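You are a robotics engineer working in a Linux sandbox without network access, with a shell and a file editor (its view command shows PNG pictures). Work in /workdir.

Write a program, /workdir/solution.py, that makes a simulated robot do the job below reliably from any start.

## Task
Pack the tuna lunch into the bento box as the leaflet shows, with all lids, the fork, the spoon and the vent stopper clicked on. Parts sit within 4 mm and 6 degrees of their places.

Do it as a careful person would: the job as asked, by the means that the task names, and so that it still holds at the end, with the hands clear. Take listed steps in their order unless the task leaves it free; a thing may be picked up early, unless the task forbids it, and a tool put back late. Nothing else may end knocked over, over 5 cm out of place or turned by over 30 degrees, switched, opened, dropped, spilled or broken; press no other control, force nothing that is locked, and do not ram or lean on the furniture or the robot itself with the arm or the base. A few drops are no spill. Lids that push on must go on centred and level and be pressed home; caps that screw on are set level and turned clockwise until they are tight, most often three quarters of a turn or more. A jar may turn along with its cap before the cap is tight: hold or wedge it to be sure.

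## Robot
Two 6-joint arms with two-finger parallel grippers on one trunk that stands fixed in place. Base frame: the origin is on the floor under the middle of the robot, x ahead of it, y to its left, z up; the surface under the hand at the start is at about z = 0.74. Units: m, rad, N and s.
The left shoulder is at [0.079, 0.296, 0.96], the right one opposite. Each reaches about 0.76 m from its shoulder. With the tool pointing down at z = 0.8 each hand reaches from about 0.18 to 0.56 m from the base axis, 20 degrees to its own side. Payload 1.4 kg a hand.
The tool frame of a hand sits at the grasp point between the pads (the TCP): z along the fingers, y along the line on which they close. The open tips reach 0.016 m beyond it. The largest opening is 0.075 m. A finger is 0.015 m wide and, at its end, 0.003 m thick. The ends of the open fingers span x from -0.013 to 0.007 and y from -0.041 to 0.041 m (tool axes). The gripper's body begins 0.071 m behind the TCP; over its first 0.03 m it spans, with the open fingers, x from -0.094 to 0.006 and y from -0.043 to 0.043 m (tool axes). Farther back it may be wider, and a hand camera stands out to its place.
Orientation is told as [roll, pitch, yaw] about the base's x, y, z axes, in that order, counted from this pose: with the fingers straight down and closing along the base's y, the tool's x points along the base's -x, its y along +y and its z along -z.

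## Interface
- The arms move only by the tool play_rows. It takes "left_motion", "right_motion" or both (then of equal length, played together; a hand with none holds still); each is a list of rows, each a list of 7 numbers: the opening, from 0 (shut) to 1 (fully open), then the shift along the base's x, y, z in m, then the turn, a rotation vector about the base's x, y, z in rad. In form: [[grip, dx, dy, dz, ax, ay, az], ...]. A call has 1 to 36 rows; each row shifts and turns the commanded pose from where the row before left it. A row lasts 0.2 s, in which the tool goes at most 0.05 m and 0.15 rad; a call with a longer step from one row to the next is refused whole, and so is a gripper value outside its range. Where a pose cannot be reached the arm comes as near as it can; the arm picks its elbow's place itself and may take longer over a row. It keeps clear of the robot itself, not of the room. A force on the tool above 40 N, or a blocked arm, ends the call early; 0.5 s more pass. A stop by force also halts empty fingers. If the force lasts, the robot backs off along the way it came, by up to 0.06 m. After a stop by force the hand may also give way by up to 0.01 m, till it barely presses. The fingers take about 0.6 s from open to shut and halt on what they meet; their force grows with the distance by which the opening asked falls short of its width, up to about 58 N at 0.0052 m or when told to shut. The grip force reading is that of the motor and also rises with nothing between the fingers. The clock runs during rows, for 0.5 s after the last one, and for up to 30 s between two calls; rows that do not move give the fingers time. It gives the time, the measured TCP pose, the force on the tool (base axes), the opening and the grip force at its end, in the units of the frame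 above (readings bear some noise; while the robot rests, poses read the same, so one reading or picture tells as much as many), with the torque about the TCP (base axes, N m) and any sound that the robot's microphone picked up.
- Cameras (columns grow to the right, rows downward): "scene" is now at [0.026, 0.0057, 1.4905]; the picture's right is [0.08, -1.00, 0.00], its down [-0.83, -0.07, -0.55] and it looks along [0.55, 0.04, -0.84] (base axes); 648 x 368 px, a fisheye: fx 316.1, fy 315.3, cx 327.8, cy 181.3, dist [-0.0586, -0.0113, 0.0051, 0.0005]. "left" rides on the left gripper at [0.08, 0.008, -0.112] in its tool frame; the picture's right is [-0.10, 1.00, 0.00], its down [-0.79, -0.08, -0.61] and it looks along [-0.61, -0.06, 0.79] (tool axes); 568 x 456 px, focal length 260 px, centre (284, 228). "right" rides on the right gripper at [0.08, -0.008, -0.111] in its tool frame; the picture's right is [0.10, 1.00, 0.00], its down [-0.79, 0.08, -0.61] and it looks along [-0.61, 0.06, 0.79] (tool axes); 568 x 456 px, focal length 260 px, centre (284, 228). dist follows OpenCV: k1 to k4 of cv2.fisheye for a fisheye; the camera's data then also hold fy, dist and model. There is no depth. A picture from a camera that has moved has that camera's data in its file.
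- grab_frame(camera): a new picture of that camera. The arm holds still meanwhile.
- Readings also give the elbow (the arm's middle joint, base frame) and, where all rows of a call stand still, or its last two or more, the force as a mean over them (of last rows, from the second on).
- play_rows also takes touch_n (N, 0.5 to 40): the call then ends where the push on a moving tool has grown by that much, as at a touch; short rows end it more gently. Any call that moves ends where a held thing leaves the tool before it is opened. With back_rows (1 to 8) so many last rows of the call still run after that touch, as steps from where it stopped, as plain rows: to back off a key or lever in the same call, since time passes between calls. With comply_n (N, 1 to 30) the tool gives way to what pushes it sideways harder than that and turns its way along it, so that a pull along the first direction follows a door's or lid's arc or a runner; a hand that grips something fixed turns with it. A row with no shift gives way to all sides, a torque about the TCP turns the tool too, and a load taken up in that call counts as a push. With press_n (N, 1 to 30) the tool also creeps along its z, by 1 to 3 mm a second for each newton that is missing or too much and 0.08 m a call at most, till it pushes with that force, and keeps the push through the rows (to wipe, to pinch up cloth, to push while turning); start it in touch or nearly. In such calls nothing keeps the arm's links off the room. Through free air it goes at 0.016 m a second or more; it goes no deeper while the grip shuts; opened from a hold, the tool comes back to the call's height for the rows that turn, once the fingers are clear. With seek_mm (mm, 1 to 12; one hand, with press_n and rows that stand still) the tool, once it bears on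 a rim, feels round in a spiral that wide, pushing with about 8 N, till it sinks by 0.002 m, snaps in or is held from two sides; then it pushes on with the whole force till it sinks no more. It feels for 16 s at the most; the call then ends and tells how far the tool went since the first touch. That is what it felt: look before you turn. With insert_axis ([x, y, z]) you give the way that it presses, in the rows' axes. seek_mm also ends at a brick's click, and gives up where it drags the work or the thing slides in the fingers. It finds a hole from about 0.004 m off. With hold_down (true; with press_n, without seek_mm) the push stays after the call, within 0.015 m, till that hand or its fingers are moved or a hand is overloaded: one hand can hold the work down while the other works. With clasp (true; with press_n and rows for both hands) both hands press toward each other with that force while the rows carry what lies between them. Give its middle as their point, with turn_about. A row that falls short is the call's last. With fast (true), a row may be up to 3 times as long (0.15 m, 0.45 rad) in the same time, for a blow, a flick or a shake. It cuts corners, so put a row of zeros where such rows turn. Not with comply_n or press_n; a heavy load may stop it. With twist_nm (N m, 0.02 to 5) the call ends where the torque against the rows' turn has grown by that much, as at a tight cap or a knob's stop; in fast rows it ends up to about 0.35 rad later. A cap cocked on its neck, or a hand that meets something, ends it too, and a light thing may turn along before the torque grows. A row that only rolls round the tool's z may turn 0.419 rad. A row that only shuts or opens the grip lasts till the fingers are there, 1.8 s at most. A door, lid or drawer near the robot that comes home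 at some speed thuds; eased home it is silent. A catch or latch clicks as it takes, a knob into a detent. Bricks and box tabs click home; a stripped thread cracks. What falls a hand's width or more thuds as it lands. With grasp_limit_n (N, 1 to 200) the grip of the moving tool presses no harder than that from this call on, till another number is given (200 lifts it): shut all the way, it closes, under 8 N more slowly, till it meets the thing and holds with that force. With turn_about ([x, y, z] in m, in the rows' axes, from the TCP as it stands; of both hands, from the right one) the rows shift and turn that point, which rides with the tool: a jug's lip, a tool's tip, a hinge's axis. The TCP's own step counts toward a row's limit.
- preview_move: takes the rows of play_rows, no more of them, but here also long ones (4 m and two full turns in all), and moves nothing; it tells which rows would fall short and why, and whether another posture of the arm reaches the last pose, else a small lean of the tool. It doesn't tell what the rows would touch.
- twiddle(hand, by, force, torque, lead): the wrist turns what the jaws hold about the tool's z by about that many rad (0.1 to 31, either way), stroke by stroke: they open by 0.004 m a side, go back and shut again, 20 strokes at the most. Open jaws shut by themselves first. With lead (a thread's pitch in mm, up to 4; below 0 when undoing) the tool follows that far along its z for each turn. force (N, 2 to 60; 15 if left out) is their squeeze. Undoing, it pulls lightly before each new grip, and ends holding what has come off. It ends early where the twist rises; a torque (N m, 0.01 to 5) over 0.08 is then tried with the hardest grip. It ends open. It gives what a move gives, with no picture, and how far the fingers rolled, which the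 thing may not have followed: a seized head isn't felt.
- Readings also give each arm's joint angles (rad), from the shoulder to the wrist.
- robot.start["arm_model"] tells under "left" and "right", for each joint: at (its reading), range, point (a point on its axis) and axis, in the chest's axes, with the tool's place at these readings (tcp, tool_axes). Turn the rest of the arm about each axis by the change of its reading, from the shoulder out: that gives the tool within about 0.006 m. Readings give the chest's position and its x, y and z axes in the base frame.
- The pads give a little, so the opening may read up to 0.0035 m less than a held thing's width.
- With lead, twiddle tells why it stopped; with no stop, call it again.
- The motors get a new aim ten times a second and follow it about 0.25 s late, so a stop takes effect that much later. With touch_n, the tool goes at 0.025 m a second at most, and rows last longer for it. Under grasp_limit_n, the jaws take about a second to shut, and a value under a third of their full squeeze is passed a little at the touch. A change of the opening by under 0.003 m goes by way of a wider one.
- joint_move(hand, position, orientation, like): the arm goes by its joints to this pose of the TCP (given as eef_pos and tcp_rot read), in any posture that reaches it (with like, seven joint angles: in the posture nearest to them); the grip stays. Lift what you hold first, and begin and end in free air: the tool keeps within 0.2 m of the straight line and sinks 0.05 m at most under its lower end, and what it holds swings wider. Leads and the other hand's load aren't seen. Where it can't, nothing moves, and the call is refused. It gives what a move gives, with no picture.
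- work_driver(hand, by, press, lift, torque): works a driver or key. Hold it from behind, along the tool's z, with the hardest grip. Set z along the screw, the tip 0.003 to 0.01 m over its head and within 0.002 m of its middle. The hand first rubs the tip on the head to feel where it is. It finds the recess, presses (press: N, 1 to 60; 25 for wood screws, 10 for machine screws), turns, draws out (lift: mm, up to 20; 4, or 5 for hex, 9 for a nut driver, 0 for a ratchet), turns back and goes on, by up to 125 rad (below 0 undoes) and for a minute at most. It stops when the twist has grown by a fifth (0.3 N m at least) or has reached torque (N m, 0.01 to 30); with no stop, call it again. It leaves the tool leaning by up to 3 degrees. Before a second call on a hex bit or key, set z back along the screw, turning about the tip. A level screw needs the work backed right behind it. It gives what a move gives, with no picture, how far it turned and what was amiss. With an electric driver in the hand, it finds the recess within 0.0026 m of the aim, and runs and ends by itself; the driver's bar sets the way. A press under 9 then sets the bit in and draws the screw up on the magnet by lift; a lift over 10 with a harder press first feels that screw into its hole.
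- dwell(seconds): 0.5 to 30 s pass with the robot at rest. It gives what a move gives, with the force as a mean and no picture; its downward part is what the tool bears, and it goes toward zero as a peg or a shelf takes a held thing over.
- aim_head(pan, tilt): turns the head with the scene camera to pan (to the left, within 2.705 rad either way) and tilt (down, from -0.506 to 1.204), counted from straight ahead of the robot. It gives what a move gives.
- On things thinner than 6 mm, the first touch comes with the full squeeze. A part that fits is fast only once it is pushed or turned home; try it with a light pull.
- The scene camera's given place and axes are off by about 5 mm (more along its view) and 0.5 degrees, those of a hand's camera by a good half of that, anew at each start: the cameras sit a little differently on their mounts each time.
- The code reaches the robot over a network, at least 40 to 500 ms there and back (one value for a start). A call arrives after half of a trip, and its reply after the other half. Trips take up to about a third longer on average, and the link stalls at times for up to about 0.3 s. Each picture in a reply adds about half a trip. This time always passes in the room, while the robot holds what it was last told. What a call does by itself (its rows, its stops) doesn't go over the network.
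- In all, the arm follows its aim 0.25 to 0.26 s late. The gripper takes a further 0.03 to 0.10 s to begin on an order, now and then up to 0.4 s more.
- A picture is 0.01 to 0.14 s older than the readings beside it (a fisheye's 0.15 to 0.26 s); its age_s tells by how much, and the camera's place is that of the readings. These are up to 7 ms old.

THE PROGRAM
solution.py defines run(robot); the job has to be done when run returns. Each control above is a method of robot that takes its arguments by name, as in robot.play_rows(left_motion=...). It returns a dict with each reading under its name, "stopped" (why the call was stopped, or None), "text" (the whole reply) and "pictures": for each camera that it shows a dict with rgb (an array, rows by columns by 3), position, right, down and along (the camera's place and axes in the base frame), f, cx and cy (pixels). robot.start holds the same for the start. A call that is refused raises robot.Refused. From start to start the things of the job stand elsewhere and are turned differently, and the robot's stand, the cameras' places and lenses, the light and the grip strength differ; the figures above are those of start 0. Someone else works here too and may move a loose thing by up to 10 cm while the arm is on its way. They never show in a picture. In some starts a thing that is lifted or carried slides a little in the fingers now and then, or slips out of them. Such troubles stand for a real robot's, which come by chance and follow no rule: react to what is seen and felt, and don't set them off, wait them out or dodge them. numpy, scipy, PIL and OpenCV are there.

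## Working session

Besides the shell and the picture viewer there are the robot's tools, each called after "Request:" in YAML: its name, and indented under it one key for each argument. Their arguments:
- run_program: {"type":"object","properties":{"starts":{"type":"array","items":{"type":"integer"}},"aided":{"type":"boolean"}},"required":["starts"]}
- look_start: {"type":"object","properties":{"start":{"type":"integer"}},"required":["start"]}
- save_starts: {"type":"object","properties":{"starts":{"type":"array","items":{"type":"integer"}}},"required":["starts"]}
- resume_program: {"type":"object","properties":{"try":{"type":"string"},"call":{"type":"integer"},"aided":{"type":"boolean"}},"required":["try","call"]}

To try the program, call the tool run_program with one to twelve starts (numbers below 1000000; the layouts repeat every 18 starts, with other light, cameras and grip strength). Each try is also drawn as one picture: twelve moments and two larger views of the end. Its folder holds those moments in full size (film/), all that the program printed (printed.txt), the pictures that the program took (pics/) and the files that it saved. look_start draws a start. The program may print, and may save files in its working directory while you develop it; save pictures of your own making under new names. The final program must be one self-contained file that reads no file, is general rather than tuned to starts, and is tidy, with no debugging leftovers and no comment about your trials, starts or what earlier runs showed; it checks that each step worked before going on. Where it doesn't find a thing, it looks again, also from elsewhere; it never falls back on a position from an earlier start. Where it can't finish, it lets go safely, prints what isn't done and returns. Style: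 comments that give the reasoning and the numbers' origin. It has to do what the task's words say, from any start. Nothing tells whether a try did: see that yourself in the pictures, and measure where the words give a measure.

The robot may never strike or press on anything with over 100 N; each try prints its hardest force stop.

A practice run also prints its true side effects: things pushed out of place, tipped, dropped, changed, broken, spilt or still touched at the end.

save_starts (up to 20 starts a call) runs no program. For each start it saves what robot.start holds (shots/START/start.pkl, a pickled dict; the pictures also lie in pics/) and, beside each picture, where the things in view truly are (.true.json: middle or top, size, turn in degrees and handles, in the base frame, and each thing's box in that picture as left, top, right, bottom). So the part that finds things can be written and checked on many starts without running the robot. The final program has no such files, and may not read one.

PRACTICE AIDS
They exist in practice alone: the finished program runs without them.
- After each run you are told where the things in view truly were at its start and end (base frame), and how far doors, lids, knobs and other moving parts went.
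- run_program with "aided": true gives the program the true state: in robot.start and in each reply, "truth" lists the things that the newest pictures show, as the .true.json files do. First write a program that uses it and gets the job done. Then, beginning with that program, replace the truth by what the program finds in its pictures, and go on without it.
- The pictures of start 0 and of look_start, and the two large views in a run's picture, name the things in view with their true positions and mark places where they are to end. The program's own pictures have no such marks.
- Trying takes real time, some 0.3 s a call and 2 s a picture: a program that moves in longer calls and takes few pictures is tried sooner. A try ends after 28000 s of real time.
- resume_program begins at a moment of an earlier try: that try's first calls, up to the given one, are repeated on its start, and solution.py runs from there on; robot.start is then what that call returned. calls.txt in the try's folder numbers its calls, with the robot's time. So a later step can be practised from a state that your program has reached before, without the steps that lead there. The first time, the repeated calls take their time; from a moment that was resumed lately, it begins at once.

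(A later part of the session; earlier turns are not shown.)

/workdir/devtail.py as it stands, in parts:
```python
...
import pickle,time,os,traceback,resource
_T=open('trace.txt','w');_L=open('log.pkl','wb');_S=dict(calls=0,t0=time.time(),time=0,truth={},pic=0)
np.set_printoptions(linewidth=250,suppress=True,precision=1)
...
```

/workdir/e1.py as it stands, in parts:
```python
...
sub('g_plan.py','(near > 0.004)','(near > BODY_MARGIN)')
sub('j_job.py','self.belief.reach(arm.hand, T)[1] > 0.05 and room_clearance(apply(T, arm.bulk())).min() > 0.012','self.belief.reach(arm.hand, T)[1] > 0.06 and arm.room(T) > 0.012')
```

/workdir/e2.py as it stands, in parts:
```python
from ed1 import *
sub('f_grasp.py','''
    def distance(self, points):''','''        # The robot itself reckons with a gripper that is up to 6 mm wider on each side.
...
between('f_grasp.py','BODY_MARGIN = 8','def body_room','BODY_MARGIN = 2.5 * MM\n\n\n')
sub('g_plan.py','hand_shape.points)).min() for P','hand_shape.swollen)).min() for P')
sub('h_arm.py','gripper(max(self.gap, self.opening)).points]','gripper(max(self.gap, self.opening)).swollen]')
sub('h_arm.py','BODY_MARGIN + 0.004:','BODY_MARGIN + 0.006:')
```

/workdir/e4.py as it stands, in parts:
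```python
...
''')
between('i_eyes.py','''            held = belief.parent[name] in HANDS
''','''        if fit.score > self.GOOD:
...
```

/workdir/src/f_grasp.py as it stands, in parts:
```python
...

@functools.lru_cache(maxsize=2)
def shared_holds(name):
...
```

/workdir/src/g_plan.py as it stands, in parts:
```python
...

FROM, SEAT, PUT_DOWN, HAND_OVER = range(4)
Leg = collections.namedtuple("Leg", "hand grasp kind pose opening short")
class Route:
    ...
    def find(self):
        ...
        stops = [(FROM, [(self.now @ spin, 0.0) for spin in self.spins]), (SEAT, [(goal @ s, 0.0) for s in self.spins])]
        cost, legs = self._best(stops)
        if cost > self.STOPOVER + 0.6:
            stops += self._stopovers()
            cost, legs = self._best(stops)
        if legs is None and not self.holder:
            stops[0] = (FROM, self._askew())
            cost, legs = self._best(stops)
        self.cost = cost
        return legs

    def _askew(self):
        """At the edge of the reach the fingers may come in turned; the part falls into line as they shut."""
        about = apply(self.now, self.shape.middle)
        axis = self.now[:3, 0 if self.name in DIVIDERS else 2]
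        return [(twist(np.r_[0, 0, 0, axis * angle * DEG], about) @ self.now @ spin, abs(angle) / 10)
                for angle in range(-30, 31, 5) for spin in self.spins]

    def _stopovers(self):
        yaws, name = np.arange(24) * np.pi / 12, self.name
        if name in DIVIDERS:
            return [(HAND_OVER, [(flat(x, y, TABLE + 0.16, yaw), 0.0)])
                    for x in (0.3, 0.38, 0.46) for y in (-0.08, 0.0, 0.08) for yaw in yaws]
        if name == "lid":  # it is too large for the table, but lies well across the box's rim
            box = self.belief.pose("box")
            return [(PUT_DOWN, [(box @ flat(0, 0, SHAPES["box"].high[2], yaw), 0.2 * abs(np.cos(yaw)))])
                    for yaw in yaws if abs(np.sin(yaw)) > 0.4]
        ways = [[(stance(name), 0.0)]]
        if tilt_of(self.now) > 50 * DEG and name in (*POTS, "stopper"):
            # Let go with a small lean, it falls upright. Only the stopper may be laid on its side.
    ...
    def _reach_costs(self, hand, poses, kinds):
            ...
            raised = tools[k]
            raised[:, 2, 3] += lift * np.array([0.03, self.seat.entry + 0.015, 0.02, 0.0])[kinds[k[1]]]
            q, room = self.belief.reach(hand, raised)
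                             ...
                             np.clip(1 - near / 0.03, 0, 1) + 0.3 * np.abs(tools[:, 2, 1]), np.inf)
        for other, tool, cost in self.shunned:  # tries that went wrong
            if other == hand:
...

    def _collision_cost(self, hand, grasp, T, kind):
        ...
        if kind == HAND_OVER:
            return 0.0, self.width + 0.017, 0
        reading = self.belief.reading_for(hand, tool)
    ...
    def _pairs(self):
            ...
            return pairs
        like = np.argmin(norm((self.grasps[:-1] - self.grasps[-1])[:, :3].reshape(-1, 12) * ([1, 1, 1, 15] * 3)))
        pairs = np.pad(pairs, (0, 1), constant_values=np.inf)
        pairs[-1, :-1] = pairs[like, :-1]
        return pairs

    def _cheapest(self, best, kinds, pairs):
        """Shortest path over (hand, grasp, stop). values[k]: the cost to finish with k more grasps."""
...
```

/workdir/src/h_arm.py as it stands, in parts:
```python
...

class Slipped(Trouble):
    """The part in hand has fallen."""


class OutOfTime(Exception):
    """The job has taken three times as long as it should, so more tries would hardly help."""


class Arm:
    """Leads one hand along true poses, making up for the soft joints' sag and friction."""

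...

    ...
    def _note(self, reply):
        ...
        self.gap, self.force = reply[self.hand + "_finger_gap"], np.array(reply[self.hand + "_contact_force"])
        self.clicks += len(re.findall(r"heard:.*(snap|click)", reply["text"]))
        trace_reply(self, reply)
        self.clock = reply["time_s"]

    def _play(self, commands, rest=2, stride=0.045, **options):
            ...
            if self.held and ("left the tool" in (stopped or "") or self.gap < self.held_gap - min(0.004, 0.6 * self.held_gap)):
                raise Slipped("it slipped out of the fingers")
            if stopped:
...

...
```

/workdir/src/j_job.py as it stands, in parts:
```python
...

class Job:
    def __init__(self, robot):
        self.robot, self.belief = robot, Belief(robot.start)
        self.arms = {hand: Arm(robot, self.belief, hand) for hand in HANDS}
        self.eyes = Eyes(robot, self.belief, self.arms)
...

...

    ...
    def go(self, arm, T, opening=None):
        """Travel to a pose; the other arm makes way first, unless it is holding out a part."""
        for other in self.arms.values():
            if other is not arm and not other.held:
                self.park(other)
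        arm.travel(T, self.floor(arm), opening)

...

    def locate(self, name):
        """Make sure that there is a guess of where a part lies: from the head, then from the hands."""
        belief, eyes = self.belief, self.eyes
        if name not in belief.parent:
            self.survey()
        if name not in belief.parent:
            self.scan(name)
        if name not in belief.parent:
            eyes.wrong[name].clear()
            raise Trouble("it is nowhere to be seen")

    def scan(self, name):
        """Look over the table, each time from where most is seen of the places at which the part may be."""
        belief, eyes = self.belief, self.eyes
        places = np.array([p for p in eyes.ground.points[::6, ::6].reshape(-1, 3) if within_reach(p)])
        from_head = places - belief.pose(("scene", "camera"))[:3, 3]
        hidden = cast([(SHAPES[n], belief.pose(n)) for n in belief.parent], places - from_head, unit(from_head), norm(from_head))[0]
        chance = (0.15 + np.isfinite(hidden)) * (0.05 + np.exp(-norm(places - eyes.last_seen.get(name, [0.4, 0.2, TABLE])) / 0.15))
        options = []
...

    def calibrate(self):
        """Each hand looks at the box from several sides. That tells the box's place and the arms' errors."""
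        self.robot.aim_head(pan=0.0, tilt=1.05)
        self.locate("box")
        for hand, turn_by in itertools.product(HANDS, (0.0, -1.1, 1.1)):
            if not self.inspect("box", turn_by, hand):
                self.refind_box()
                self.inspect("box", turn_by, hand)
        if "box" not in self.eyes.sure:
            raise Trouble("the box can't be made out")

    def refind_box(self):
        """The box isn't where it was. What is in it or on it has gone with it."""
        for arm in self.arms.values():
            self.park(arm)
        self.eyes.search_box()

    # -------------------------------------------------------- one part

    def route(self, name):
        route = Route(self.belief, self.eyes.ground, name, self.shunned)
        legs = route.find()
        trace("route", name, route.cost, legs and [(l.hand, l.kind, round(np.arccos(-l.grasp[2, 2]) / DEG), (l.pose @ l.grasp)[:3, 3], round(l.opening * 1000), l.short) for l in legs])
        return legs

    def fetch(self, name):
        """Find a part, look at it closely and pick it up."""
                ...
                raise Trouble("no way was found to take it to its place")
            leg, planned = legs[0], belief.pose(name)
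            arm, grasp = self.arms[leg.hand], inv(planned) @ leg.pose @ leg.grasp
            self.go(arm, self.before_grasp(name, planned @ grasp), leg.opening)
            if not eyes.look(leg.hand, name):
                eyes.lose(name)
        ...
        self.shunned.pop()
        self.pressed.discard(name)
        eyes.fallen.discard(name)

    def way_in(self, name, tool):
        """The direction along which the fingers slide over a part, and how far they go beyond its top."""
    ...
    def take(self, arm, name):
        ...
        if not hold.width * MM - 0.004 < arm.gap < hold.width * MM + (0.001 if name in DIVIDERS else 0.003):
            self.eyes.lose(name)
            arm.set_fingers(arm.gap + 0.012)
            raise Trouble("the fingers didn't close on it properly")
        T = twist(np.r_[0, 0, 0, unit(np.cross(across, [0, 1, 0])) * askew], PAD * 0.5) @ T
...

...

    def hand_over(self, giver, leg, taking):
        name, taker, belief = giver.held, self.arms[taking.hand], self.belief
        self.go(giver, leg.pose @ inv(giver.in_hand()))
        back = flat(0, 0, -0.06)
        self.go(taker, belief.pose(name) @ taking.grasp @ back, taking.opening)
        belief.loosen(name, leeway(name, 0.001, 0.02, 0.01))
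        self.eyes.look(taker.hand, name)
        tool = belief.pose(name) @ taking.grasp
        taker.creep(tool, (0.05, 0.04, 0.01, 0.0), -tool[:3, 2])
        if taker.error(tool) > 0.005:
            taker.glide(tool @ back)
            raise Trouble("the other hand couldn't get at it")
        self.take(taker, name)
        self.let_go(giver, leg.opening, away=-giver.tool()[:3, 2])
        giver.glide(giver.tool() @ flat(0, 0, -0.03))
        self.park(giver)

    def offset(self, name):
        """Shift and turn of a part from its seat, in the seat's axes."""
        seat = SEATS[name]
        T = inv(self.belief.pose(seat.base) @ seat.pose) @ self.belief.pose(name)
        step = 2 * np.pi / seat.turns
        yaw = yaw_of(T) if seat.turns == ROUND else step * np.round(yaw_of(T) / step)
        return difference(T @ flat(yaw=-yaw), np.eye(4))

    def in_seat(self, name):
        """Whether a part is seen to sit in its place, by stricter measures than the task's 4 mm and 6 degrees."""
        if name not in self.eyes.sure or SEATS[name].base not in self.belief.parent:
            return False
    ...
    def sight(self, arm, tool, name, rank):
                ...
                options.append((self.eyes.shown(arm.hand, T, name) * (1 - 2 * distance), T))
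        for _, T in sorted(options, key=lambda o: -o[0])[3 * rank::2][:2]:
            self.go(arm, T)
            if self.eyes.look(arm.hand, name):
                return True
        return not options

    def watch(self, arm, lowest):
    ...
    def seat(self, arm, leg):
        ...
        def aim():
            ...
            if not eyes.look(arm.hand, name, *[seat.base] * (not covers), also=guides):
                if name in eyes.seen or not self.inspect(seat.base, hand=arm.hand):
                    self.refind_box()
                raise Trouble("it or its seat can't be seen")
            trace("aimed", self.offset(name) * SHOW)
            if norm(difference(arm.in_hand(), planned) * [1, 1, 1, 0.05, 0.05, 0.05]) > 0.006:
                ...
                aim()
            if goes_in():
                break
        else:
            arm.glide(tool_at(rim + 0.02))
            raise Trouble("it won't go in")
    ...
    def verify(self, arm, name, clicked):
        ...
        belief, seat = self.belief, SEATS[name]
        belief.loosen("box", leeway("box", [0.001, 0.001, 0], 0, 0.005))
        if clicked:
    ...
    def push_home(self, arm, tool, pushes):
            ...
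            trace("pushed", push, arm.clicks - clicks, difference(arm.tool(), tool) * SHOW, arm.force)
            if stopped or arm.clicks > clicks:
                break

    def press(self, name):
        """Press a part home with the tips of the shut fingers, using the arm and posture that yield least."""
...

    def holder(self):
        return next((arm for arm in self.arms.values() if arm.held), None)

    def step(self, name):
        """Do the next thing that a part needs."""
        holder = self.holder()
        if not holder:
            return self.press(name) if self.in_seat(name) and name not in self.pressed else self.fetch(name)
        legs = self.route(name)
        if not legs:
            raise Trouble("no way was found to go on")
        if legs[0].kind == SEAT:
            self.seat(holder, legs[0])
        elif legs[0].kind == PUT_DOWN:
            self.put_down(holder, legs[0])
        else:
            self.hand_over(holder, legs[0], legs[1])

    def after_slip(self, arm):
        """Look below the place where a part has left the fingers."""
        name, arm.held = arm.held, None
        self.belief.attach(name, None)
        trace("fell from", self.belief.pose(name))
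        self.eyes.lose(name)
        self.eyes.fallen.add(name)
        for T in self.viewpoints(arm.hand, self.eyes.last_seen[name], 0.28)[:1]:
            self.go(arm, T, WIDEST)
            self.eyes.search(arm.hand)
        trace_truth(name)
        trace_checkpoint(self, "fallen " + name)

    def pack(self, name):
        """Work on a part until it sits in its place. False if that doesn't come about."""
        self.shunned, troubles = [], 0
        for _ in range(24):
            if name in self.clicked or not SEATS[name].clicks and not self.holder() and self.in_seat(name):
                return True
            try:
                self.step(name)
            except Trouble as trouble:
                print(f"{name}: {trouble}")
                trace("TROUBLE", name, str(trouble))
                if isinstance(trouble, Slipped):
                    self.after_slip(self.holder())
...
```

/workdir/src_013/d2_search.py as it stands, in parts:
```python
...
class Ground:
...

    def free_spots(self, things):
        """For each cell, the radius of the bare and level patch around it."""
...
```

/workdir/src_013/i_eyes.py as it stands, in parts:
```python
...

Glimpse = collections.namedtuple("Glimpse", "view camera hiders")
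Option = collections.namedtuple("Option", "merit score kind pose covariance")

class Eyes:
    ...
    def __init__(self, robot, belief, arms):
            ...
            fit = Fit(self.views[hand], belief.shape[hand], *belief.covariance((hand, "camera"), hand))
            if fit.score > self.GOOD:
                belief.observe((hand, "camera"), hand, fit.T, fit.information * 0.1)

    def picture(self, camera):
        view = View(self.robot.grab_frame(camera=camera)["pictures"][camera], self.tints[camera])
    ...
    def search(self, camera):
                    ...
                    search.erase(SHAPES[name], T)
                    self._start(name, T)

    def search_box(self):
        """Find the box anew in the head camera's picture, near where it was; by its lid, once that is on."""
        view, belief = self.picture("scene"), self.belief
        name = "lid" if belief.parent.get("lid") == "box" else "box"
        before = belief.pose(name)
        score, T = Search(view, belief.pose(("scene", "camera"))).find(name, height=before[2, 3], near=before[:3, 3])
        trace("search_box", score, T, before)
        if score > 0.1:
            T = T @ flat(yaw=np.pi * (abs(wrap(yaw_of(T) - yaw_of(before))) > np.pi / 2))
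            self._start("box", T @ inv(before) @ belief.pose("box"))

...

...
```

```bash
cd /workdir; sed -n 585,612p runs/013_start39/trace.txt | cut -c1-200; cat src/c_kin.py | sed -n 1,61p
```

```text
513 pushed 30 0 [-3.2  2.1 -4.   0.4  0.6  0.1] [ 1.1 -0.9 31.5]
514 pushed 35 0 [-3.5  2.3 -5.4  0.5  0.8  0. ] [-1.9  0.1 33.1]
518 track box 0.507 0.329 0.475
518 track fork 0.575 0.410 0.473
518 look left pic 103 (fork) 
518 seated fork False True True [-1.  -0.8  1.9 -0.1  0.3  0.1]
518 truth fork [ -4.1 -55.4  75. ] yaw 0.0 {'tilt': 0, 'foot_top_z': [0.811, 0.819]} age 0 box (0.431 0.054 0.771) -94.000
518 route fork 0.320 ((left 0 0 [382  84 828] 30 0) (left 1 0 [383  83 826] 17 0))
520 track box 0.000 0.000 0
520 track fork 0.782 0.460 1.166
520 look left pic 104 (fork) 
524 at grasp [ 0.6 -0.5  0.   0.1 -0.  -0. ]
525 reply left heard: snap
525 gap fork 0.011 <[-20.6  -0.6  16. ] [-180.     0.1  180. ]>
525 route fork 0.251 ((left 1 0 [383  82 826] 17 0))
526 reply left heard: pop
526 watcher None
527 track fork 0.788 0.209 0.781
527 track lid 0.650 1.020 2.486
527 look left pic 105 (fork lid) 
527 aimed [ 2.2  2.3 27.  -0.  -0.7  0. ]
533 creep [ 0.7  0.7 10.   0.3  0.  -0.1]
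534 probe 7.500 [ 0.7 -0.6  2.2 -0.  -0.4 -0.1] [-2.6  3.2  0.2]
536 reply left heard: snap
536 down -1.000 [ 1.4  0.2  0.   0.2 -0.5 -0.1] [ 1.3 -1.4  0.7]
540 track box 0.000 0.000 0
540 track fork 0.750 0.400 1.550
540 look left pic 106 (fork) 

# ---------------------------------------------------------------- arm kinematics

class Kinematics:
    """Closed-form model of one arm, with its lengths and ranges taken from robot.start.

    Angles: azimuth, then shoulder, elbow and wrist pitch in that vertical plane, the wrist's
    swing out of the plane, and the roll about the tool's z.
    """

    def __init__(self, start, hand):
        model = start["arm_model"][hand]
        used = [0, 1, 3, 4, 5, 6]  # the third entry is a stand-in without any range
        points = np.array(model["point"])[used] + start["chest position"]
        axes, at = np.array(model["axis"])[used], np.array(model["at"])[used]
        tool = np.array(model["tool_axes"])
        wrist = points[5] + axes[5] * ((points[4] - points[5]) @ axes[5])
        self.foot = np.r_[points[0, :2], points[1, 2]]
        self.offset = norm(points[1] - self.foot)
        self.upper, self.fore, self.link = norm(np.diff([*points[1:4], wrist], axis=0))
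        self.tcp = tool @ (np.array(model["tcp"]) + start["chest position"] - wrist)
        forearm = points[3] - points[2]
        crank = np.arctan2(norm(forearm[:2]), forearm[2]) - at[1] - at[2]
        zero = np.array([0, 0, crank, -crank, -np.pi / 2, 0])
        self.low, self.high = np.array(model["range"])[used].T + zero
        self.low[0], self.high[0] = -2.0, 2.0  # nothing of the job lies behind the robot

    def chain(self, q):
        """Tool pose, and axis and a point of each joint."""
        out, side = np.array([np.cos(q[0]), np.sin(q[0]), 0]), np.array([-np.sin(q[0]), np.cos(q[0]), 0])
        links = [np.sin(a) * out + np.cos(a) * UP for a in np.cumsum(q[1:4])]
        points = np.cumsum([self.foot, self.offset * out, self.upper * links[0],
                            self.fore * links[1], self.link * links[2], np.zeros(3)], axis=0)
        across = np.cross(side, links[2])
        z = np.cos(q[4]) * links[2] + np.sin(q[4]) * side
        x = np.cos(q[5]) * across + np.sin(q[5]) * np.cross(z, across)
        R = np.array([x, np.cross(z, x), z]).T
        return pose(R, points[5] + R @ self.tcp), np.array([UP, side, side, side, -across, z]), points

    def angles(self, T, offsets=0.0):
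        """Joint angles (less offsets) for tool poses (..., 4, 4), and how far inside all limits they are."""
        x, z = T[..., :3, 0], T[..., :3, 2]
        wrist = T[..., :3, 3] - T[..., :3, :3] @ self.tcp - self.foot
        azimuth = np.arctan2(wrist[..., 1], wrist[..., 0])
        c, s = np.cos(azimuth), np.sin(azimuth)
        side = np.stack([-s, c, 0 * c], -1)
        pitch = np.arctan2(c * z[..., 0] + s * z[..., 1], z[..., 2]) % (2 * np.pi)
        across = np.stack([c * np.cos(pitch), s * np.cos(pitch), -np.sin(pitch)], -1)
        roll = np.arctan2((x * np.cross(z, across)).sum(-1), (x * across).sum(-1))
        out = norm(wrist[..., :2]) - self.offset - self.link * np.sin(pitch)
        up = wrist[..., 2] - self.link * np.cos(pitch)
        bend = (out ** 2 + up ** 2 - self.upper ** 2 - self.fore ** 2) / (2 * self.upper * self.fore)
        elbow = np.arccos(np.clip(bend, -1, 1))
        shoulder = np.arctan2(out, up) - np.arctan2(self.fore * np.sin(elbow), self.upper + self.fore * np.cos(elbow))
        swing = np.arcsin(np.clip((z * side).sum(-1), -1, 1))
        q = np.stack([azimuth, shoulder, elbow, pitch - shoulder - elbow, swing, roll], -1) - offsets
        room = np.minimum(q - self.low, self.high - q)
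        # An almost straight elbow bends a lot for very little reach, so its room is counted by reach.
        room[..., 2] = np.minimum(room[..., 2], 1.2 * (np.cos(max(self.low[2], 0)) - bend))
        return q, room.min(-1)
```

```bash
cd /workdir; cp -r src src_014pre; cat > e3.py <<'EOF'
from ed1 import *
# ---- arm
between('h_arm.py','class Slipped(Trouble):','class Arm:','''class Slipped(Trouble):
    """The part in hand has fallen."""

    def __init__(self, arm):
        super().__init__("it slipped out of the fingers")
        self.arm = arm


''')
sub('h_arm.py','raise Slipped("it slipped out of the fingers")','raise Slipped(self)')
sub('h_arm.py','''        self.clicks += len(re.findall(r"heard:.*(snap|click)", reply["text"]))
''','''        sounds = " ".join(re.findall(r"heard:(.*)", reply["text"]))
        self.clicks += len(re.findall(r"snap|click", sounds)) - sounds.count("pop")  # a pop is a catch letting go
''')
# ---- ground
between('d2_search.py','    def free_spots(self, things):',None,'''    def _outline(self, shape, T):
        cells = (apply(T, shape.corners)[:, 1::-1] - self.CORNER[::-1]) / self.CELL
        return cv2.convexHull(np.int32(np.round(cells)))

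    def free_spots(self, things, lifted=None):
        """For each cell, the radius of the bare and level patch around it. The place of a `lifted` thing counts as bare."""
        bare, board = np.uint8(self.bare), np.uint8(self.board)
        if lifted:
            cv2.fillConvexPoly(bare, self._outline(*lifted), 1)
            cv2.polylines(bare, [self._outline(*lifted)], True, 1, 7)
            cv2.fillConvexPoly(board, self._outline(*lifted), int(lifted[1][2, 3] > TABLE + 0.005))
        for shape, T in things:
            cv2.fillConvexPoly(bare, self._outline(shape, T), 0)
        bare[cv2.morphologyEx(cv2.medianBlur(board, 7), cv2.MORPH_GRADIENT, np.ones((3, 3), np.uint8)) > 0] = 0
        return cv2.distanceTransform(bare, cv2.DIST_L2, 5) * self.CELL
''')
# ---- planner
sub('g_plan.py','FROM, SEAT, PUT_DOWN, HAND_OVER = range(4)','FROM, SEAT, PUT_DOWN, HAND_OVER, DRAG = range(5)')
sub('g_plan.py','''            cost, legs = self._best(stops)
        self.cost = cost
        return legs
''','''            cost, legs = self._best(stops)
        if (legs is None or cost > 3 * self.STOPOVER) and not self.holder and (places := self._drags()):
            stops[0] = (DRAG, places)
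            cost, legs = min((cost, legs), self._best(stops), key=lambda found: found[0])
        self.cost = cost
        return legs

    def down(self):
        """The best leg by which the part in hand can be put down anywhere, or None."""
        places = [place for kind, variants in self._stopovers() for place in variants if kind == PUT_DOWN]
        legs = places and self._best([(FROM, [(self.now, 0.0)]), (PUT_DOWN, places)])[1]
        return legs[0] if legs else None

    def _drags(self):
        """Places to which a low part can be drawn along with a fingertip, if the fingers have no room where it lies."""
        if self.shape.high[2] > 0.02 or self.name == "stopper" or tilt_of(self.now) > 5 * DEG or self.now[2, 3] > TABLE + 0.016:
            return []
        free, places = self.ground.free_spots(self.things, (self.shape, self.now)), []
        outline = apply(self.now, self.shape.edges[::3, :3])
        at_first = self.ground.at(free, outline)
        for angle, distance in itertools.product(np.arange(16) * np.pi / 8, (0.015, 0.03, 0.045, 0.06)):
            shift = distance * np.array([np.cos(angle), np.sin(angle), 0])
            room = np.array([self.ground.at(free, outline + shift * share) for share in np.linspace(0, 1, 7)[1:]])
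            if room[-1].min() > 0.004 and (room >= np.minimum(at_first.min(), 0.003)).all():
                places += [(shifted(self.now, shift) @ spin, 1.5 + 10 * distance + np.exp(-room[-1].min() / 0.012))
                           for spin in self.spins]
        return places
''')
sub('g_plan.py','np.array([0.03, self.seat.entry + 0.015, 0.02, 0.0])','np.array([0.03, self.seat.entry + 0.015, 0.02, 0.0, 0.03])')
sub('g_plan.py','''        for other, tool, cost in self.shunned:''','''        # At a handover each wrist stays on its own side.
        aside = (tools[:, 1, 3] - 0.15 * tools[:, 1, 2] - poses[k[1], 1, 3]) * (1 if hand == "left" else -1)
        costs[k] += (kinds[k[1]] == HAND_OVER) * 3 * ramp(aside, 0.1, -0.02)
        for other, tool, cost in self.shunned:''')
sub('g_plan.py','return 0.0, self.width + 0.017, 0','return 0.0, self.width + 0.027, 0')
between('g_plan.py','''        like = np.argmin(norm(''','''    def _cheapest''','''        pairs = np.pad(pairs, (0, 1), constant_values=np.inf)
        pairs[-1, :-1] = hands_in_way(self.name, self.grasps[-1:], self.grasps[:-1])[0]
        return pairs

''')
between('f_grasp.py','@functools.lru_cache(maxsize=2)',None,'''def hands_in_way(name, firsts, seconds):
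    """For each two grasps, what speaks against holding a part by both at once; infinity if the hands come within 15 mm."""
    hand = gripper(HOLDS[name].width * MM + 0.017)
    points = hand.points[hand.points[:, 1] >= 0]  # both hands are symmetric about the part

    def gaps(ones, others):
        return np.array([hand.distance(points @ (inv(T) @ others)[:, :3, :3].transpose(0, 2, 1)
                                       + (inv(T) @ others)[:, None, :3, 3]).min(1) for T in ones])

    gap = gaps(firsts, seconds)
    gap = np.minimum(gap, (gap if firsts is seconds else gaps(seconds, firsts)).T)
    return np.float32(np.where(gap > 0.015, np.clip(1 - gap / 0.05, 0, 1), np.inf))


@functools.lru_cache(maxsize=2)
def shared_holds(name):
    poses = grasps(name)[0]
    return hands_in_way(name, poses, poses)
''')
# ---- eyes
sub('i_eyes.py','''Glimpse = collections''','''def filling_sign(view, name, T, hiders):
    """1 if the end of a pot or its lid that faces the camera looks as it should, -1 if not, 0 if that can't be told.

    Chopped filling is grainy (0.0066 and up, against 0.0032 at most for plastic); mayonnaise is paler than its pot.
    """
    facing = unit(-T[:3, 3]) @ T[:3, 2]
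    level = 0 if facing < 0 else 0.036 if name in POTS else SHAPES[name].high[2]
    disc = [(x, y, level) for x, y in itertools.product(np.linspace(-0.012, 0.012, 15), repeat=2) if np.hypot(x, y) <= 0.012]
    points = apply(T, disc)
    pixels = view.project(points)[None]
    if abs(facing) < 0.4 or not view.holds(pixels).all() or np.isfinite(cast(hiders, 0 * points, unit(points), norm(points))[0]).any():
        return 0
    if name.startswith("mayonnaise"):
        filled = np.clip((0.465 - np.median(sample(view.hsv[..., 1], pixels))) / 0.05, -1, 1)
    else:
        light = np.ascontiguousarray(view.hsv[..., 2])
        grain = np.median(np.abs(sample(light - cv2.medianBlur(light, 5), pixels))) / sample(light, pixels).mean()
        filled = np.clip((grain - 0.0048) / 0.0015, -1, 1)
    return filled if name in POTS and facing > 0 else -filled


Glimpse = collections''')
sub('i_eyes.py','"merit score kind pose covariance"','"merit score kind pose covariance told"')
sub('i_eyes.py','merit, scores = 0.0, []','merit, scores, told = 0.0, [], kind not in POTS')
sub('i_eyes.py','''                merit += 0 if share is None else 150 * (min(share, 0.2) - 0.08)
''','''                merit += 0 if share is None else 150 * (min(share, 0.2) - 0.08)
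                sign = filling_sign(view, kind, fit.T, hiders) if kind.removesuffix(" lid") in POTS else 0
                merit, told = merit + 14 * sign, told or sign > 0.5
''')
sub('i_eyes.py','''        return Option(merit, scores[0], kind, T, covariance)''','''        merit -= 3 * (T[2, 2] < -0.5 and kind not in self.fallen and kind != "stopper")  # and are laid out upright
        return Option(merit, scores[0], kind, T, covariance, told)''')
sub('i_eyes.py','''        options.sort(key=lambda o: -o.merit)
        options = [o for k''','''        best = max(options, key=lambda o: o.merit)
        if best.kind in TWO_ENDED:  # the other way round gets its try from the best fit so far
            options.append(self._judge(best.kind, best.pose @ flat(yaw=np.pi), best.covariance + spread(2 * MM, 0.02), glimpses))
        elif best.kind in POTS and not best.told:
            options.append(self._judge(best.kind, flipped(best.kind, best.pose, 0), best.covariance + spread(MM, 0.02), glimpses))
        options.sort(key=lambda o: -o.merit)
        options = [o for k''')
sub('i_eyes.py','''        if best.score < self.GOOD + 0.08 or lead < margin * min(shape.radius / 0.025, 1):''',
'''        if best.score < self.GOOD + 0.08 or lead * best.told < margin * min(shape.radius / 0.025, 1):''')
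sub('i_eyes.py','''        if fit.score > self.GOOD:
            self._take(hand, name, fit)
        return fit.score > self.GOOD
''','''        if name == "long divider" and belief.parent[name] != "box" and fit.score > self.GOOD:
            # Only its ribs tell its ends apart, and they don't show from every side.
            other = Fit(view, SHAPES[name], fit.T @ flat(yaw=np.pi), spread(1.5 * MM, 0.01), hiders)
            trace("ends", fit.merit, other.merit)
            if other.merit > fit.merit + 8:
                parent, fit = belief.parent[name], other
                T = inv(belief.pose(parent)) @ belief.pose(name) @ flat(yaw=np.pi)
                belief.put(name, SHAPES[name], T, spread(2 * MM, 0.02), parent)
        if fit.score > self.GOOD:
            self._take(hand, name, fit)
        return fit.score > self.GOOD
''')
between('i_eyes.py','    def search_box(self):','    def _start(','''    def search_box(self):
        """Seek the box anew in the head camera's picture, near where it was; by its lid, once that is on."""
        view, belief = self.picture("scene"), self.belief
        name = "lid" if belief.parent.get("lid") == "box" else "box"
        before = belief.pose(name)
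        score, T = Search(view, belief.pose(("scene", "camera"))).find(name, height=before[2, 3], near=before[:3, 3])
        trace("search_box", score, T, before)
        if score > 0.1:
            T = T @ flat(yaw=np.pi * (abs(wrap(yaw_of(T) - yaw_of(before))) > np.pi / 2))
            self.start("box", T @ inv(before) @ belief.pose("box"))

''')
sub('i_eyes.py','self._start(','self.start(',0)
sub('i_eyes.py','''    def _start(self, name, T):
''','''    def start(self, name, T):
        """Begin with a rough guess of a part's pose."""
''')
# ---- job
J='j_job.py'
between(J,'    def locate(self, name):','    def scan(','''    def locate(self, name):
        """Make sure that there is a guess of where a part lies: from near where it fell, from the head, from the hands."""
        belief, eyes = self.belief, self.eyes
        if name not in belief.parent and name in eyes.fallen and name in eyes.last_seen:
            hand = self.nearest_hand(eyes.last_seen[name])
            for T in self.viewpoints(hand, eyes.last_seen[name], 0.28)[:1]:
                self.go(self.arms[hand], T, WIDEST)
                eyes.search(hand)
            trace_truth(name)
        if name not in belief.parent:
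            self.survey()
        if name not in belief.parent:
            self.scan(name)
        if name not in belief.parent:
            eyes.wrong[name].clear()
            raise Trouble("it is nowhere to be seen")

''')
between(J,'    def calibrate(self):','    # -------------------------------------------------------- one part','''    def calibrate(self):
        """Each hand looks at the box from several sides. That tells the box's place and the arms' errors."""
        self.robot.aim_head(pan=0.0, tilt=1.05)
        self.locate("box")
        for hand, turn_by in itertools.product(HANDS, (0.0, -1.1, 1.1)):
            if not self.inspect("box", turn_by, hand) and "box" in self.eyes.sure:
                self.refind_box()
        if "box" not in self.eyes.sure:
            self.eyes.lose("box")
            raise Trouble("it can't be made out")

    def refind_box(self):
        """Look for the box where it was, and then from the head. What is in it or on it goes with it."""
        belief, before = self.belief, self.belief.pose("box")
        hands = sorted(HANDS, key=lambda hand: (bool(self.arms[hand].held), hand != self.nearest_hand(before[:3, 3])))
        for anew in (False, True):
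            for arm in self.arms.values():
                self.park(arm)
            if anew:
                self.eyes.search_box()
            belief.loosen("box", leeway("box", [0.003, 0.003, 0], 0, 0.02))
            if any(self.inspect("box", turn_by, hand) for hand in hands for turn_by in (0.0, 0.9)):
                return
        self.eyes.start("box", before)

''')
sub(J,'''        """Travel to a pose; the other arm makes way first, unless it is holding out a part."""
        for other in self.arms.values():
            if other is not arm and not other.held:
                self.park(other)
''','''        """Travel to a pose; the other arm makes way first."""
        for other in self.arms.values():
            if other is not arm:
                self.park(other)
''')
sub(J,'''            leg, planned = legs[0], belief.pose(name)
''','''            leg, planned = legs[0], belief.pose(name)
            if leg.kind == DRAG:
                return self.drag(name, (leg.pose - planned)[:3, 3])
''')
sub(J,'''        self.pressed.discard(name)
        eyes.fallen.discard(name)
''','''        self.pressed.discard(name)
        eyes.fallen.discard(name)
        return None
''')
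sub(J,'''            self.eyes.lose(name)
            arm.set_fingers(arm.gap + 0.012)
''','''            if not self.holder():
                self.eyes.lose(name)
            arm.set_fingers(arm.gap + 0.012)
''')
between(J,'    def hand_over(self','    def offset(','''    def hand_over(self, giver, leg, taking):
        name, taker, belief = giver.held, self.arms[taking.hand], self.belief

        def tool(back=0.0):
            return belief.pose(name) @ taking.grasp @ flat(z=-back)

        self.go(giver, leg.pose @ inv(giver.in_hand()))
        self.shunned.append((taker.hand, tool(), 0.7))
        taker.travel(tool(0.1), self.floor(taker), taking.opening)
        try:
            for back in (0.07, 0.045):
                taker.glide(tool(back))
                belief.loosen(name, leeway(name, 0.001, 0.02, 0.01))
                self.eyes.look(taker.hand, name)
            taker.creep(tool(), (0.035, 0.02, 0.008, 0.0), -tool()[:3, 2])
            trace("taker", difference(taker.tool(), tool()) * SHOW, taker.force)
            if norm((taker.tool() - tool())[:3, 3]) > 0.005:
                raise Trouble("the other hand couldn't get at it")
            self.take(taker, name)
        except Trouble:
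            taker.glide(taker.tool() @ flat(z=-0.08))
            raise
        self.shunned.pop()
        self.let_go(giver, leg.opening, away=-giver.tool()[:3, 2])
        giver.glide(giver.tool() @ flat(z=-0.04))
        self.park(giver)

''')
sub(J,'''        for _, T in sorted(options, key=lambda o: -o[0])[3 * rank::2][:2]:
            self.go(arm, T)
            if self.eyes.look(arm.hand, name):
                return True
        return not options
''','''        found = not options
        for _, T in sorted(options, key=lambda o: -o[0])[3 * rank::2][:2]:
            self.go(arm, T)
            if self.eyes.look(arm.hand, name):
                return True
            found |= "box" in self.eyes.seen  # in the box's shade a pot may not show, but it goes with the box
        return found
''')
sub(J,'''                if name in eyes.seen or not self.inspect(seat.base, hand=arm.hand):
                    self.refind_box()
                raise Trouble("it or its seat can't be seen")
''','''                if name in eyes.seen:
                    self.refind_box()
                raise Trouble(("its seat" if name in eyes.seen else "it") + " can't be seen")
''')
sub(J,'''            if goes_in():
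                break
        else:''','''            if goes_in():
                break
            belief.loosen("box", leeway("box", [0.0015, 0.0015, 0], 0, 0.008))  # it is light, and slides at a touch
        else:''')
sub(J,'belief.loosen("box", leeway("box", [0.001, 0.001, 0], 0, 0.005))','belief.loosen("box", leeway("box", [0.0015, 0.0015, 0], 0, 0.008))')
sub(J,'''            if stopped or arm.clicks > clicks:
                break
''','''            if stopped or arm.clicks > clicks or arm.aside(tool) > 0.006:
                break
''')
between(J,'    def press(self, name):','    def holder(self):','''    def touch_top(self, name, push, shift=np.zeros(3)):
        """Set the tips of the shut fingers on a part, with the arm and posture that yield least to a push (N)."""
        belief, closed = self.belief, gripper(0.0)
        top = np.array([-0.021 * (name in CUTLERY), 0, SHAPES[name].high[2]])
        things = [(SHAPES[n], belief.pose(n)) for n in belief.parent if n != name]
        tools = np.array([hand_pose((0, 0, 0), yaw * DEG, lean * DEG) for yaw in range(0, 360, 15) for lean in range(-20, 51, 10)])
        tools[:, :3, 3] = [-(closed.corners @ T[:3, :3].T)[np.argsort(closed.corners @ T[2, :3])[:4]].mean(0) for T in tools]
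        options = []
        for hand, arm in self.arms.items():
            placed = np.array([shifted(T, apply(belief.pose(name), top)) for T in tools])
            q, room = belief.reach(hand, placed)
            room = np.minimum(room, belief.reach(hand, np.array([shifted(T, shift) for T in placed]))[1])
            for k in np.flatnonzero((room > 0.05) & (q[:, 2] > 15 * DEG)):
                give = norm(difference(arm.kinematics.chain(q[k] + arm.yielding(q[k], push))[0], placed[k])[:3])
                cost = give * 250 / push + np.exp(-room[k] / 0.1) + 0.3 * abs(q[k, 5])
                options.append((cost + sum(c for h, P, c in self.shunned if h == hand and norm((P - placed[k]).ravel()) < 0.5), hand, k))
        for _, hand, k in sorted(options):
            T = shifted(tools[k], apply(belief.pose(name), top))
            if all(closed.clearance(P, things) > 0.003 and body_room(belief, hand, P, closed.swollen) > BODY_MARGIN
                   for P in (shifted(T, -UP * 0.003), shifted(T, shift))):
                break
        else:
            raise Trouble("no fingertip can get on top of it")
        arm = self.arms[hand]
        trace("touch_top", name, hand, T)
        self.shunned.append((hand, T, 0.3))
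        self.go(arm, shifted(T, UP * 0.03), 0.04)
        if not self.eyes.look(hand, name):
            self.eyes.lose(name)
            raise Trouble("it can't be seen in its place")
        arm.set_fingers(0.0)
        T = shifted(tools[k], apply(belief.pose(name), top))
        arm.creep(T, (0.012, 0.005), within=0.001)
        arm.feel(shifted(T, -UP * 0.004))
        return arm, T

    def lift_off(self, arm):
        arm.nudge(arm.tool(), free=False, stride=0.02)
        T = arm.tool()
        arm.glide(shifted(T, UP * 0.02))
        arm.opening = 0.05
        arm.glide(shifted(T, UP * 0.04))

    def drag(self, name, shift):
        """Draw a low part along the table with the fingertips."""
        arm = self.touch_top(name, 5, shift)[0]
        arm.follow(arm.line(shifted(arm.tool(), shift), 0.004), free=False, push=5)
        trace("dragged", shift * 1000, arm.force)
        self.lift_off(arm)
        self.eyes.start(name, shifted(self.belief.pose(name), shift))
        self.eyes.sure.discard(name)

    def press(self, name):
        """Press a part home. The two large lids snap at about 20 N, the small parts at under 5 N."""
        most = 35 if name in ("lid", "tub lid") else 15
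        clicks = {hand: arm.clicks for hand, arm in self.arms.items()}
        self.pressed.add(name)
        arm, T = self.touch_top(name, most)
        if arm.clicks == clicks[arm.hand]:
            self.push_home(arm, shifted(T, -UP * 0.002), range(10, most + 1, 5))
        self.lift_off(arm)
        self.verify(arm, name, arm.clicks > clicks[arm.hand])

''')
between(J,'    def step(self, name):',None,'''    def step(self, name):
        """Do the next thing that a part needs."""
        holder = self.holder()
        if "box" not in self.eyes.sure:
            self.calibrate()
        elif not holder:
            (self.press if self.in_seat(name) and name not in self.pressed else self.fetch)(name)
        else:
            legs = self.route(name) or [Route(self.belief, self.eyes.ground, name).down()]
            if legs[0] is None:
                raise Trouble("no way was found to go on")
            if legs[0].kind == HAND_OVER:
                self.hand_over(holder, *legs[:2])
            else:
                (self.seat if legs[0].kind == SEAT else self.put_down)(holder, legs[0])

    def note_slip(self, arm):
        name, arm.held = arm.held, None
        if self.belief.parent[name] == arm.hand:
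            self.belief.attach(name, None)
            trace("fell from", self.belief.pose(name))
            self.eyes.lose(name)
            self.eyes.fallen.add(name)
            trace_checkpoint(self, "fallen " + name)

    def pack(self, name):
        """Work on a part until it sits in its place. False if that doesn't come about."""
        self.shunned, troubles = [], 0
        for _ in range(40):
            if name in self.clicked or not SEATS[name].clicks and not self.holder() and self.in_seat(name):
                return True
            if troubles > 10 or max(arm.clock for arm in self.arms.values()) > self.PATIENCE:
                break
            try:
                self.step(name)
            except (Trouble, self.robot.Refused, np.linalg.LinAlgError) as trouble:
                print(f"{name}: {trouble}")
                trace("TROUBLE", name, str(trouble))
                troubles += 1
                if isinstance(trouble, Slipped):
                    self.note_slip(trouble.arm)
        return False

    def give_up(self, arm):
        """Set down what a hand holds: on a free spot, or else gently on whatever is below it."""
        leg = Route(self.belief, self.eyes.ground, arm.held).down()
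        if leg:
            return self.put_down(arm, leg)
        for _ in range(20):
            if arm.feel(shifted(arm.tool(), -UP * 0.01)) > 0.004:
                break
        return self.let_go(arm, arm.gap + 0.01)

    def run(self):
        for name in SEATS:
            if name not in self.done:
                trace_checkpoint(self, name)
                if not self.pack(name):
                    break  # the later steps build on this one
                self.done.append(name)
        for arm in sorted(self.arms.values(), key=lambda arm: not arm.held):
            for action in [self.give_up] * bool(arm.held) + [self.park]:
                try:
                    action(arm)
                except (Trouble, self.robot.Refused) as trouble:
                    print(f"{arm.hand} arm: {trouble}")
        left = [name for name in SEATS if name not in self.done]
        print("Not done: " + ", ".join(left) if left else "The lunch is packed.")


def run(robot):
    Job(robot).run()
''')
sub(J,'''class Job:
''','''class Job:
    PATIENCE = 3600  # s, about three times what the job takes

''')
EOF
python e3.py; cat >> devtail.py <<'EOF'
_pack=Job.pack
def _pack2(s,name):
    if SEATS[name].base not in s.belief.parent and SEATS[name].base!='box' or SEATS[name].base in _S.setdefault('failed',[]): trace('SKIPPED',name);_S['failed'].append(name);return True
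    ok=_pack(s,name)
    if not ok: trace('FAILED',name);_S['failed'].append(name)
    return ok or not(s.holder() or name in DIVIDERS)
Job.pack=_pack2
EOF
sed -i 's/_S=dict(calls=0,/_S=dict(failed=[],calls=0,/' devtail.py; cat dev.py | head -20; export OMP_NUM_THREADS=1 OPENBLAS_NUM_THREADS=1; python build.py dev; time python t75.py "16:onion pot lid" "17:tub lid" "8:long divider" "14:long divider"
```

```text
import glob,pickle,time,sys
def source(pat='[a-y]*.py'): return ''.join(open(f).read() for f in sorted(glob.glob('/workdir/src/'+pat)))
exec(compile(source(),'src','exec'))
from ld import records
np.set_printoptions(linewidth=200,suppress=True,precision=2)
def draw(view,items,others=(),scale=2,crop=None):
    im=cv2.resize(np.clip(view.image,0,255).astype(np.uint8),None,fx=scale,fy=scale,interpolation=cv2.INTER_CUBIC)
    for i,(m,T) in enumerate(items):
        e=visible_edges(view,m,T,[*others,*items[:i],*items[i+1:]])
        for u,c in zip(e['pixel'],e['contrast']): cv2.circle(im,tuple(np.round(((u+.5)*scale-.5)*16).astype(int)),12,(255,0,255) if c else (255,255,0),-1,cv2.LINE_AA,4)
    if crop is not None: crop=[int(max(c,0)*scale) for c in crop];im=im[crop[1]:crop[3],crop[0]:crop[2]]
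    return im
def around(view,m,T,others=(),size=300,more=()):
    uv=view.project(apply(T,m.corners));lo,hi=np.maximum(uv.min(0),0),np.minimum(uv.max(0),[view.width,view.height]);c=(lo+hi)/2;w=max((hi-lo).max()/2+8,20)
    sc=int(np.clip(np.ceil(size/2/w),1,8));im=draw(view,[(m,T),*more],others,sc,(*(c-w),*(c+w)))
    if im.size==0: return np.zeros((size,size,3),np.uint8)
    f=size/max(im.shape[:2]);return cv2.resize(im,None,fx=f,fy=f,interpolation=cv2.INTER_AREA)
def label(im,t): im=np.ascontiguousarray(im);cv2.putText(im,str(t),(2,12),0,0.45,(0,0,0),3);cv2.putText(im,str(t),(2,12),0,0.45,(255,255,255),1);return im
def show(ims,out='/workdir/v/a.png',cols=1):
    if not isinstance(ims,list): ims=[ims]
onion pot lid <[218. 110. 740.] [  0.   0. -67.]> seat <[319. 150. 777.] [  0.   0. -92.]> 2.5 {('l', 1, False): 321, ('l', 0, False): 499, ('r', 1, False): 96, ('r', 0, False): 229, ('r', 1, True): 41, ('l', 1, True): 95, ('r', 2, False): 7, ('l', 2, True): 22, ('r', 2, True): 13, ('l', 2, False): 14, ('l', 4, False): 141, ('r', 4, False): 19, ('l', 4, True): 5, ('r', 4, True): 1}
   left 4 <[250.  80. 759.] [  0. -10. -97.]> 64
   left 1 <[317. 149. 795.] [  0. -10.  13.]> 50
tub lid <[ 348. -340.  740.] [   0.    0. -178.]> seat <[462. 198. 785.] [  0.   0. -90.]> 1.5 {('r', 0, True): 2, ('r', 1, True): 2}
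   right 0 <[ 351. -340.  756.] [  0. -50.   2.]> 75
   right 1 <[462. 201. 801.] [  0. -50.  90.]> 64
long divider <[395. 360. 750.] [ 0.  0. -2.]> seat <[440.  67. 744.] [  0.   0. 173.]> 3.8 {('l', 3, True): 5, ('r', 1, False): 2, ('r', 3, True): 5, ('l', 0, True): 2, ('r', 1, True): 3}
   left 0 <[351. 362. 793.] [ -0. -45.  -2.]> 35
   left 3 <[300.  43. 943.] [  0. -45. -90.]> 30
   right 3 <[300. -68. 943.] [  0. -45.  90.]> 30
   right 1 <[372.  75. 787.] [ -0. -45.  -7.]> 8
long divider <[346. 421. 750.] [0. 0. 0.]> seat <[367. 153. 744.] [   0.    0. -176.]> 6.0 {('r', 3, True): 2, ('l', 0, True): 1, ('l', 1, True): 1, ('l', 3, True): 2}
   left 0 <[409. 421. 795.] [ 0. 15.  0.]> 35
   left 3 <[460. 143. 945.] [ 0. 15. 90.]> 30
   right 3 <[460. -35. 941.] [  0. -60.  90.]> 30
   right 3 <[300. -35. 941.] [  0. -60.  90.]> 30
   left 3 <[300.  88. 952.] [  0. -45. -90.]> 30
   left 1 <[359. 152. 796.] [  0. -45.   4.]> 8
real	0m27.555s
user	0m26.186s
sys	0m1.186s
```

```bash
cd /workdir; cat > e4.py <<'EOF'
from ed1 import *
sub('j_job.py','''        if not self.eyes.look(hand, name):
            self.eyes.lose(name)
            raise Trouble("it can't be seen in its place")
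        arm.set_fingers(0.0)
''','''        if not self.eyes.look(hand, name) and not (belief.parent[name] and "box" in self.eyes.seen):
            self.refind_box() if belief.parent[name] else self.eyes.lose(name)
            raise Trouble("it can't be seen in its place")
        arm.set_fingers(0.0)
''')
sub('j_job.py','''        self.pressed.add(name)
        arm, T = self.touch_top(name, most)
''','''        arm, T = self.touch_top(name, most)
        self.pressed.add(name)
''')
EOF
python e4.py; head -22 src/a_geom.py; cat > src/z_head.txt <<'EOF'
"""Packs the tuna lunch into the bento box, in the leaflet's order.

The head camera finds the parts roughly by colour and silhouette. The hands' cameras then fit each
part's edges to a model of its shape, and one Kalman filter turns these fits into the true poses of
the parts and the errors of the arms. For each part a planner picks a hand and a grasp, with a
stop on the table or a change of hands where one grasp can't do it. The part is measured once more
in the fingers over its seat, felt in, and checked by its click or by a new picture.
"""
EOF
python build.py dev; cat sm.py
```

```text
import collections
import functools
import itertools
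import re

import cv2
import numpy as np
from scipy.spatial import ConvexHull
from scipy.spatial.distance import cdist
from scipy.spatial.transform import Rotation

cv2.setNumThreads(1)
MM = 0.001
DEG = np.pi / 180
UP = np.array([0.0, 0.0, 1.0])
TABLE = 0.74
WALL = -0.61  # the room's right wall can be as near as this y
FINGERS_DOWN = np.diag([-1.0, 1.0, -1.0])


# ---------------------------------------------------------------- poses (4 x 4 matrices)

import sys,glob,re
AB={'long divider':'LD','short divider':'SD','ice pack':'ice','tub':'tub','tub lid':'tubL','mayonnaise pot':'may','celery pot':'cel','onion pot':'oni','mayonnaise pot lid':'mayL','celery pot lid':'celL','onion pot lid':'oniL','crackers':'cra','lid':'LID','spoon':'spo','fork':'for','stopper':'stp'}
for d in sorted(sum([glob.glob('/workdir/runs/'+a+'*') for a in sys.argv[1:]],[])):
    try: L=open(d+'/trace.txt').read().split('\n')
    except FileNotFoundError: continue
    out=[];cur=None;end=''
    for l in L:
        m=re.match(r'(\d+) ===== (.*?) sim',l)
        if m and m[2] in AB: cur=dict(n=m[2],c=m[1],p=0,g=0,t=[],f='');out.append(cur)
        elif ' END ' in l: end=l
        elif 'Traceback' in l: end='CRASH';cur and cur['t'].append('CRASH')
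        elif cur:
            w=l.split(' ')[1] if ' ' in l else ''
            if w=='probe' and not(cur['n'].endswith('divider') and float(l.split()[2])>50): cur['p']+=1
            if w=='gap': cur['g']+=1
            if w=='TROUBLE': cur['t'].append(l.split(' ')[0]+':'+l.split(cur['n'],1)[-1].strip()[:24])
            if w=='FAILED': cur['f']='FAILED'
            if w=='REFUSED': cur['t'].append('refused')
    print(d.split('/')[-1],end,'last',out and AB[out[-1]['n']])
    s=' '.join('%s@%s%s%s%s%s'%(AB[c['n']],c['c'],' p%d'%c['p'] if c['p']>1 else '',' g%d'%c['g'] if c['g']>1 else '',' '+str(c['t'][:4]).replace("'",'') if c['t'] else '',' '+c['f'] if c['f'] else '')+';' for c in out if c['p']>1 or c['g']>1 or c['t'] or c['f'])
    if s: print('   ',s)
```

```bash
cd /workdir; grep -h -E "slipped|slid in" runs/*/trace.txt -H | sed 's/runs\///;s/\/trace.txt//' | cut -c1-110 | awk -F: '{k=$1 substr($2,index($2,"TROUBLE"))} !s[k]++'; grep -E "fell from" -A4 runs/*/trace.txt | grep -E "fell|truth" | cut -c1-220; ls runs | wc -l
```

```text
009_start3:57 TROUBLE short divider it slipped out of the fingers
009_start4:429 TROUBLE stopper it slipped out of the fingers
012_start18:378 TROUBLE onion pot it has slid in the fingers
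012_start19:261 TROUBLE long divider it has slid in the fingers
012_start27:540 TROUBLE crackers it slipped out of the fingers
012_start27:587 TROUBLE lid it slipped out of the fingers
012_start31:307 TROUBLE long divider it has slid in the fingers
013_start29:120 TROUBLE ice pack it has slid in the fingers
013_start30:169 TROUBLE tub lid it has slid in the fingers
013_start35:390 TROUBLE onion pot lid it has slid in the fingers
013_start37:315 TROUBLE tub it slipped out of the fingers
013_start37:619 TROUBLE onion pot it has slid in the fingers
013_start37:745 TROUBLE crackers it has slid in the fingers
runs/012_start27/trace.txt:540 fell from <[553.1 -43.8 850.6] [-0.7  4.8 70.2]>
runs/012_start27/trace.txt:587 fell from <[445.5 405.2 826.6] [ -0.2   0.4 -27.1]>
runs/013_start37/trace.txt:315 fell from <[ 493.4 -268.9  835. ] [  0.5  -0.4 175.7]>
runs/013_start37/trace.txt-317 truth tub [539.3   7.1  16. ] yaw -92.0 {'tilt': 0, 'foot_top_z': [0.74, 0.772]} age 0 box (0.522 0.181 0.771) -98.000
38
```

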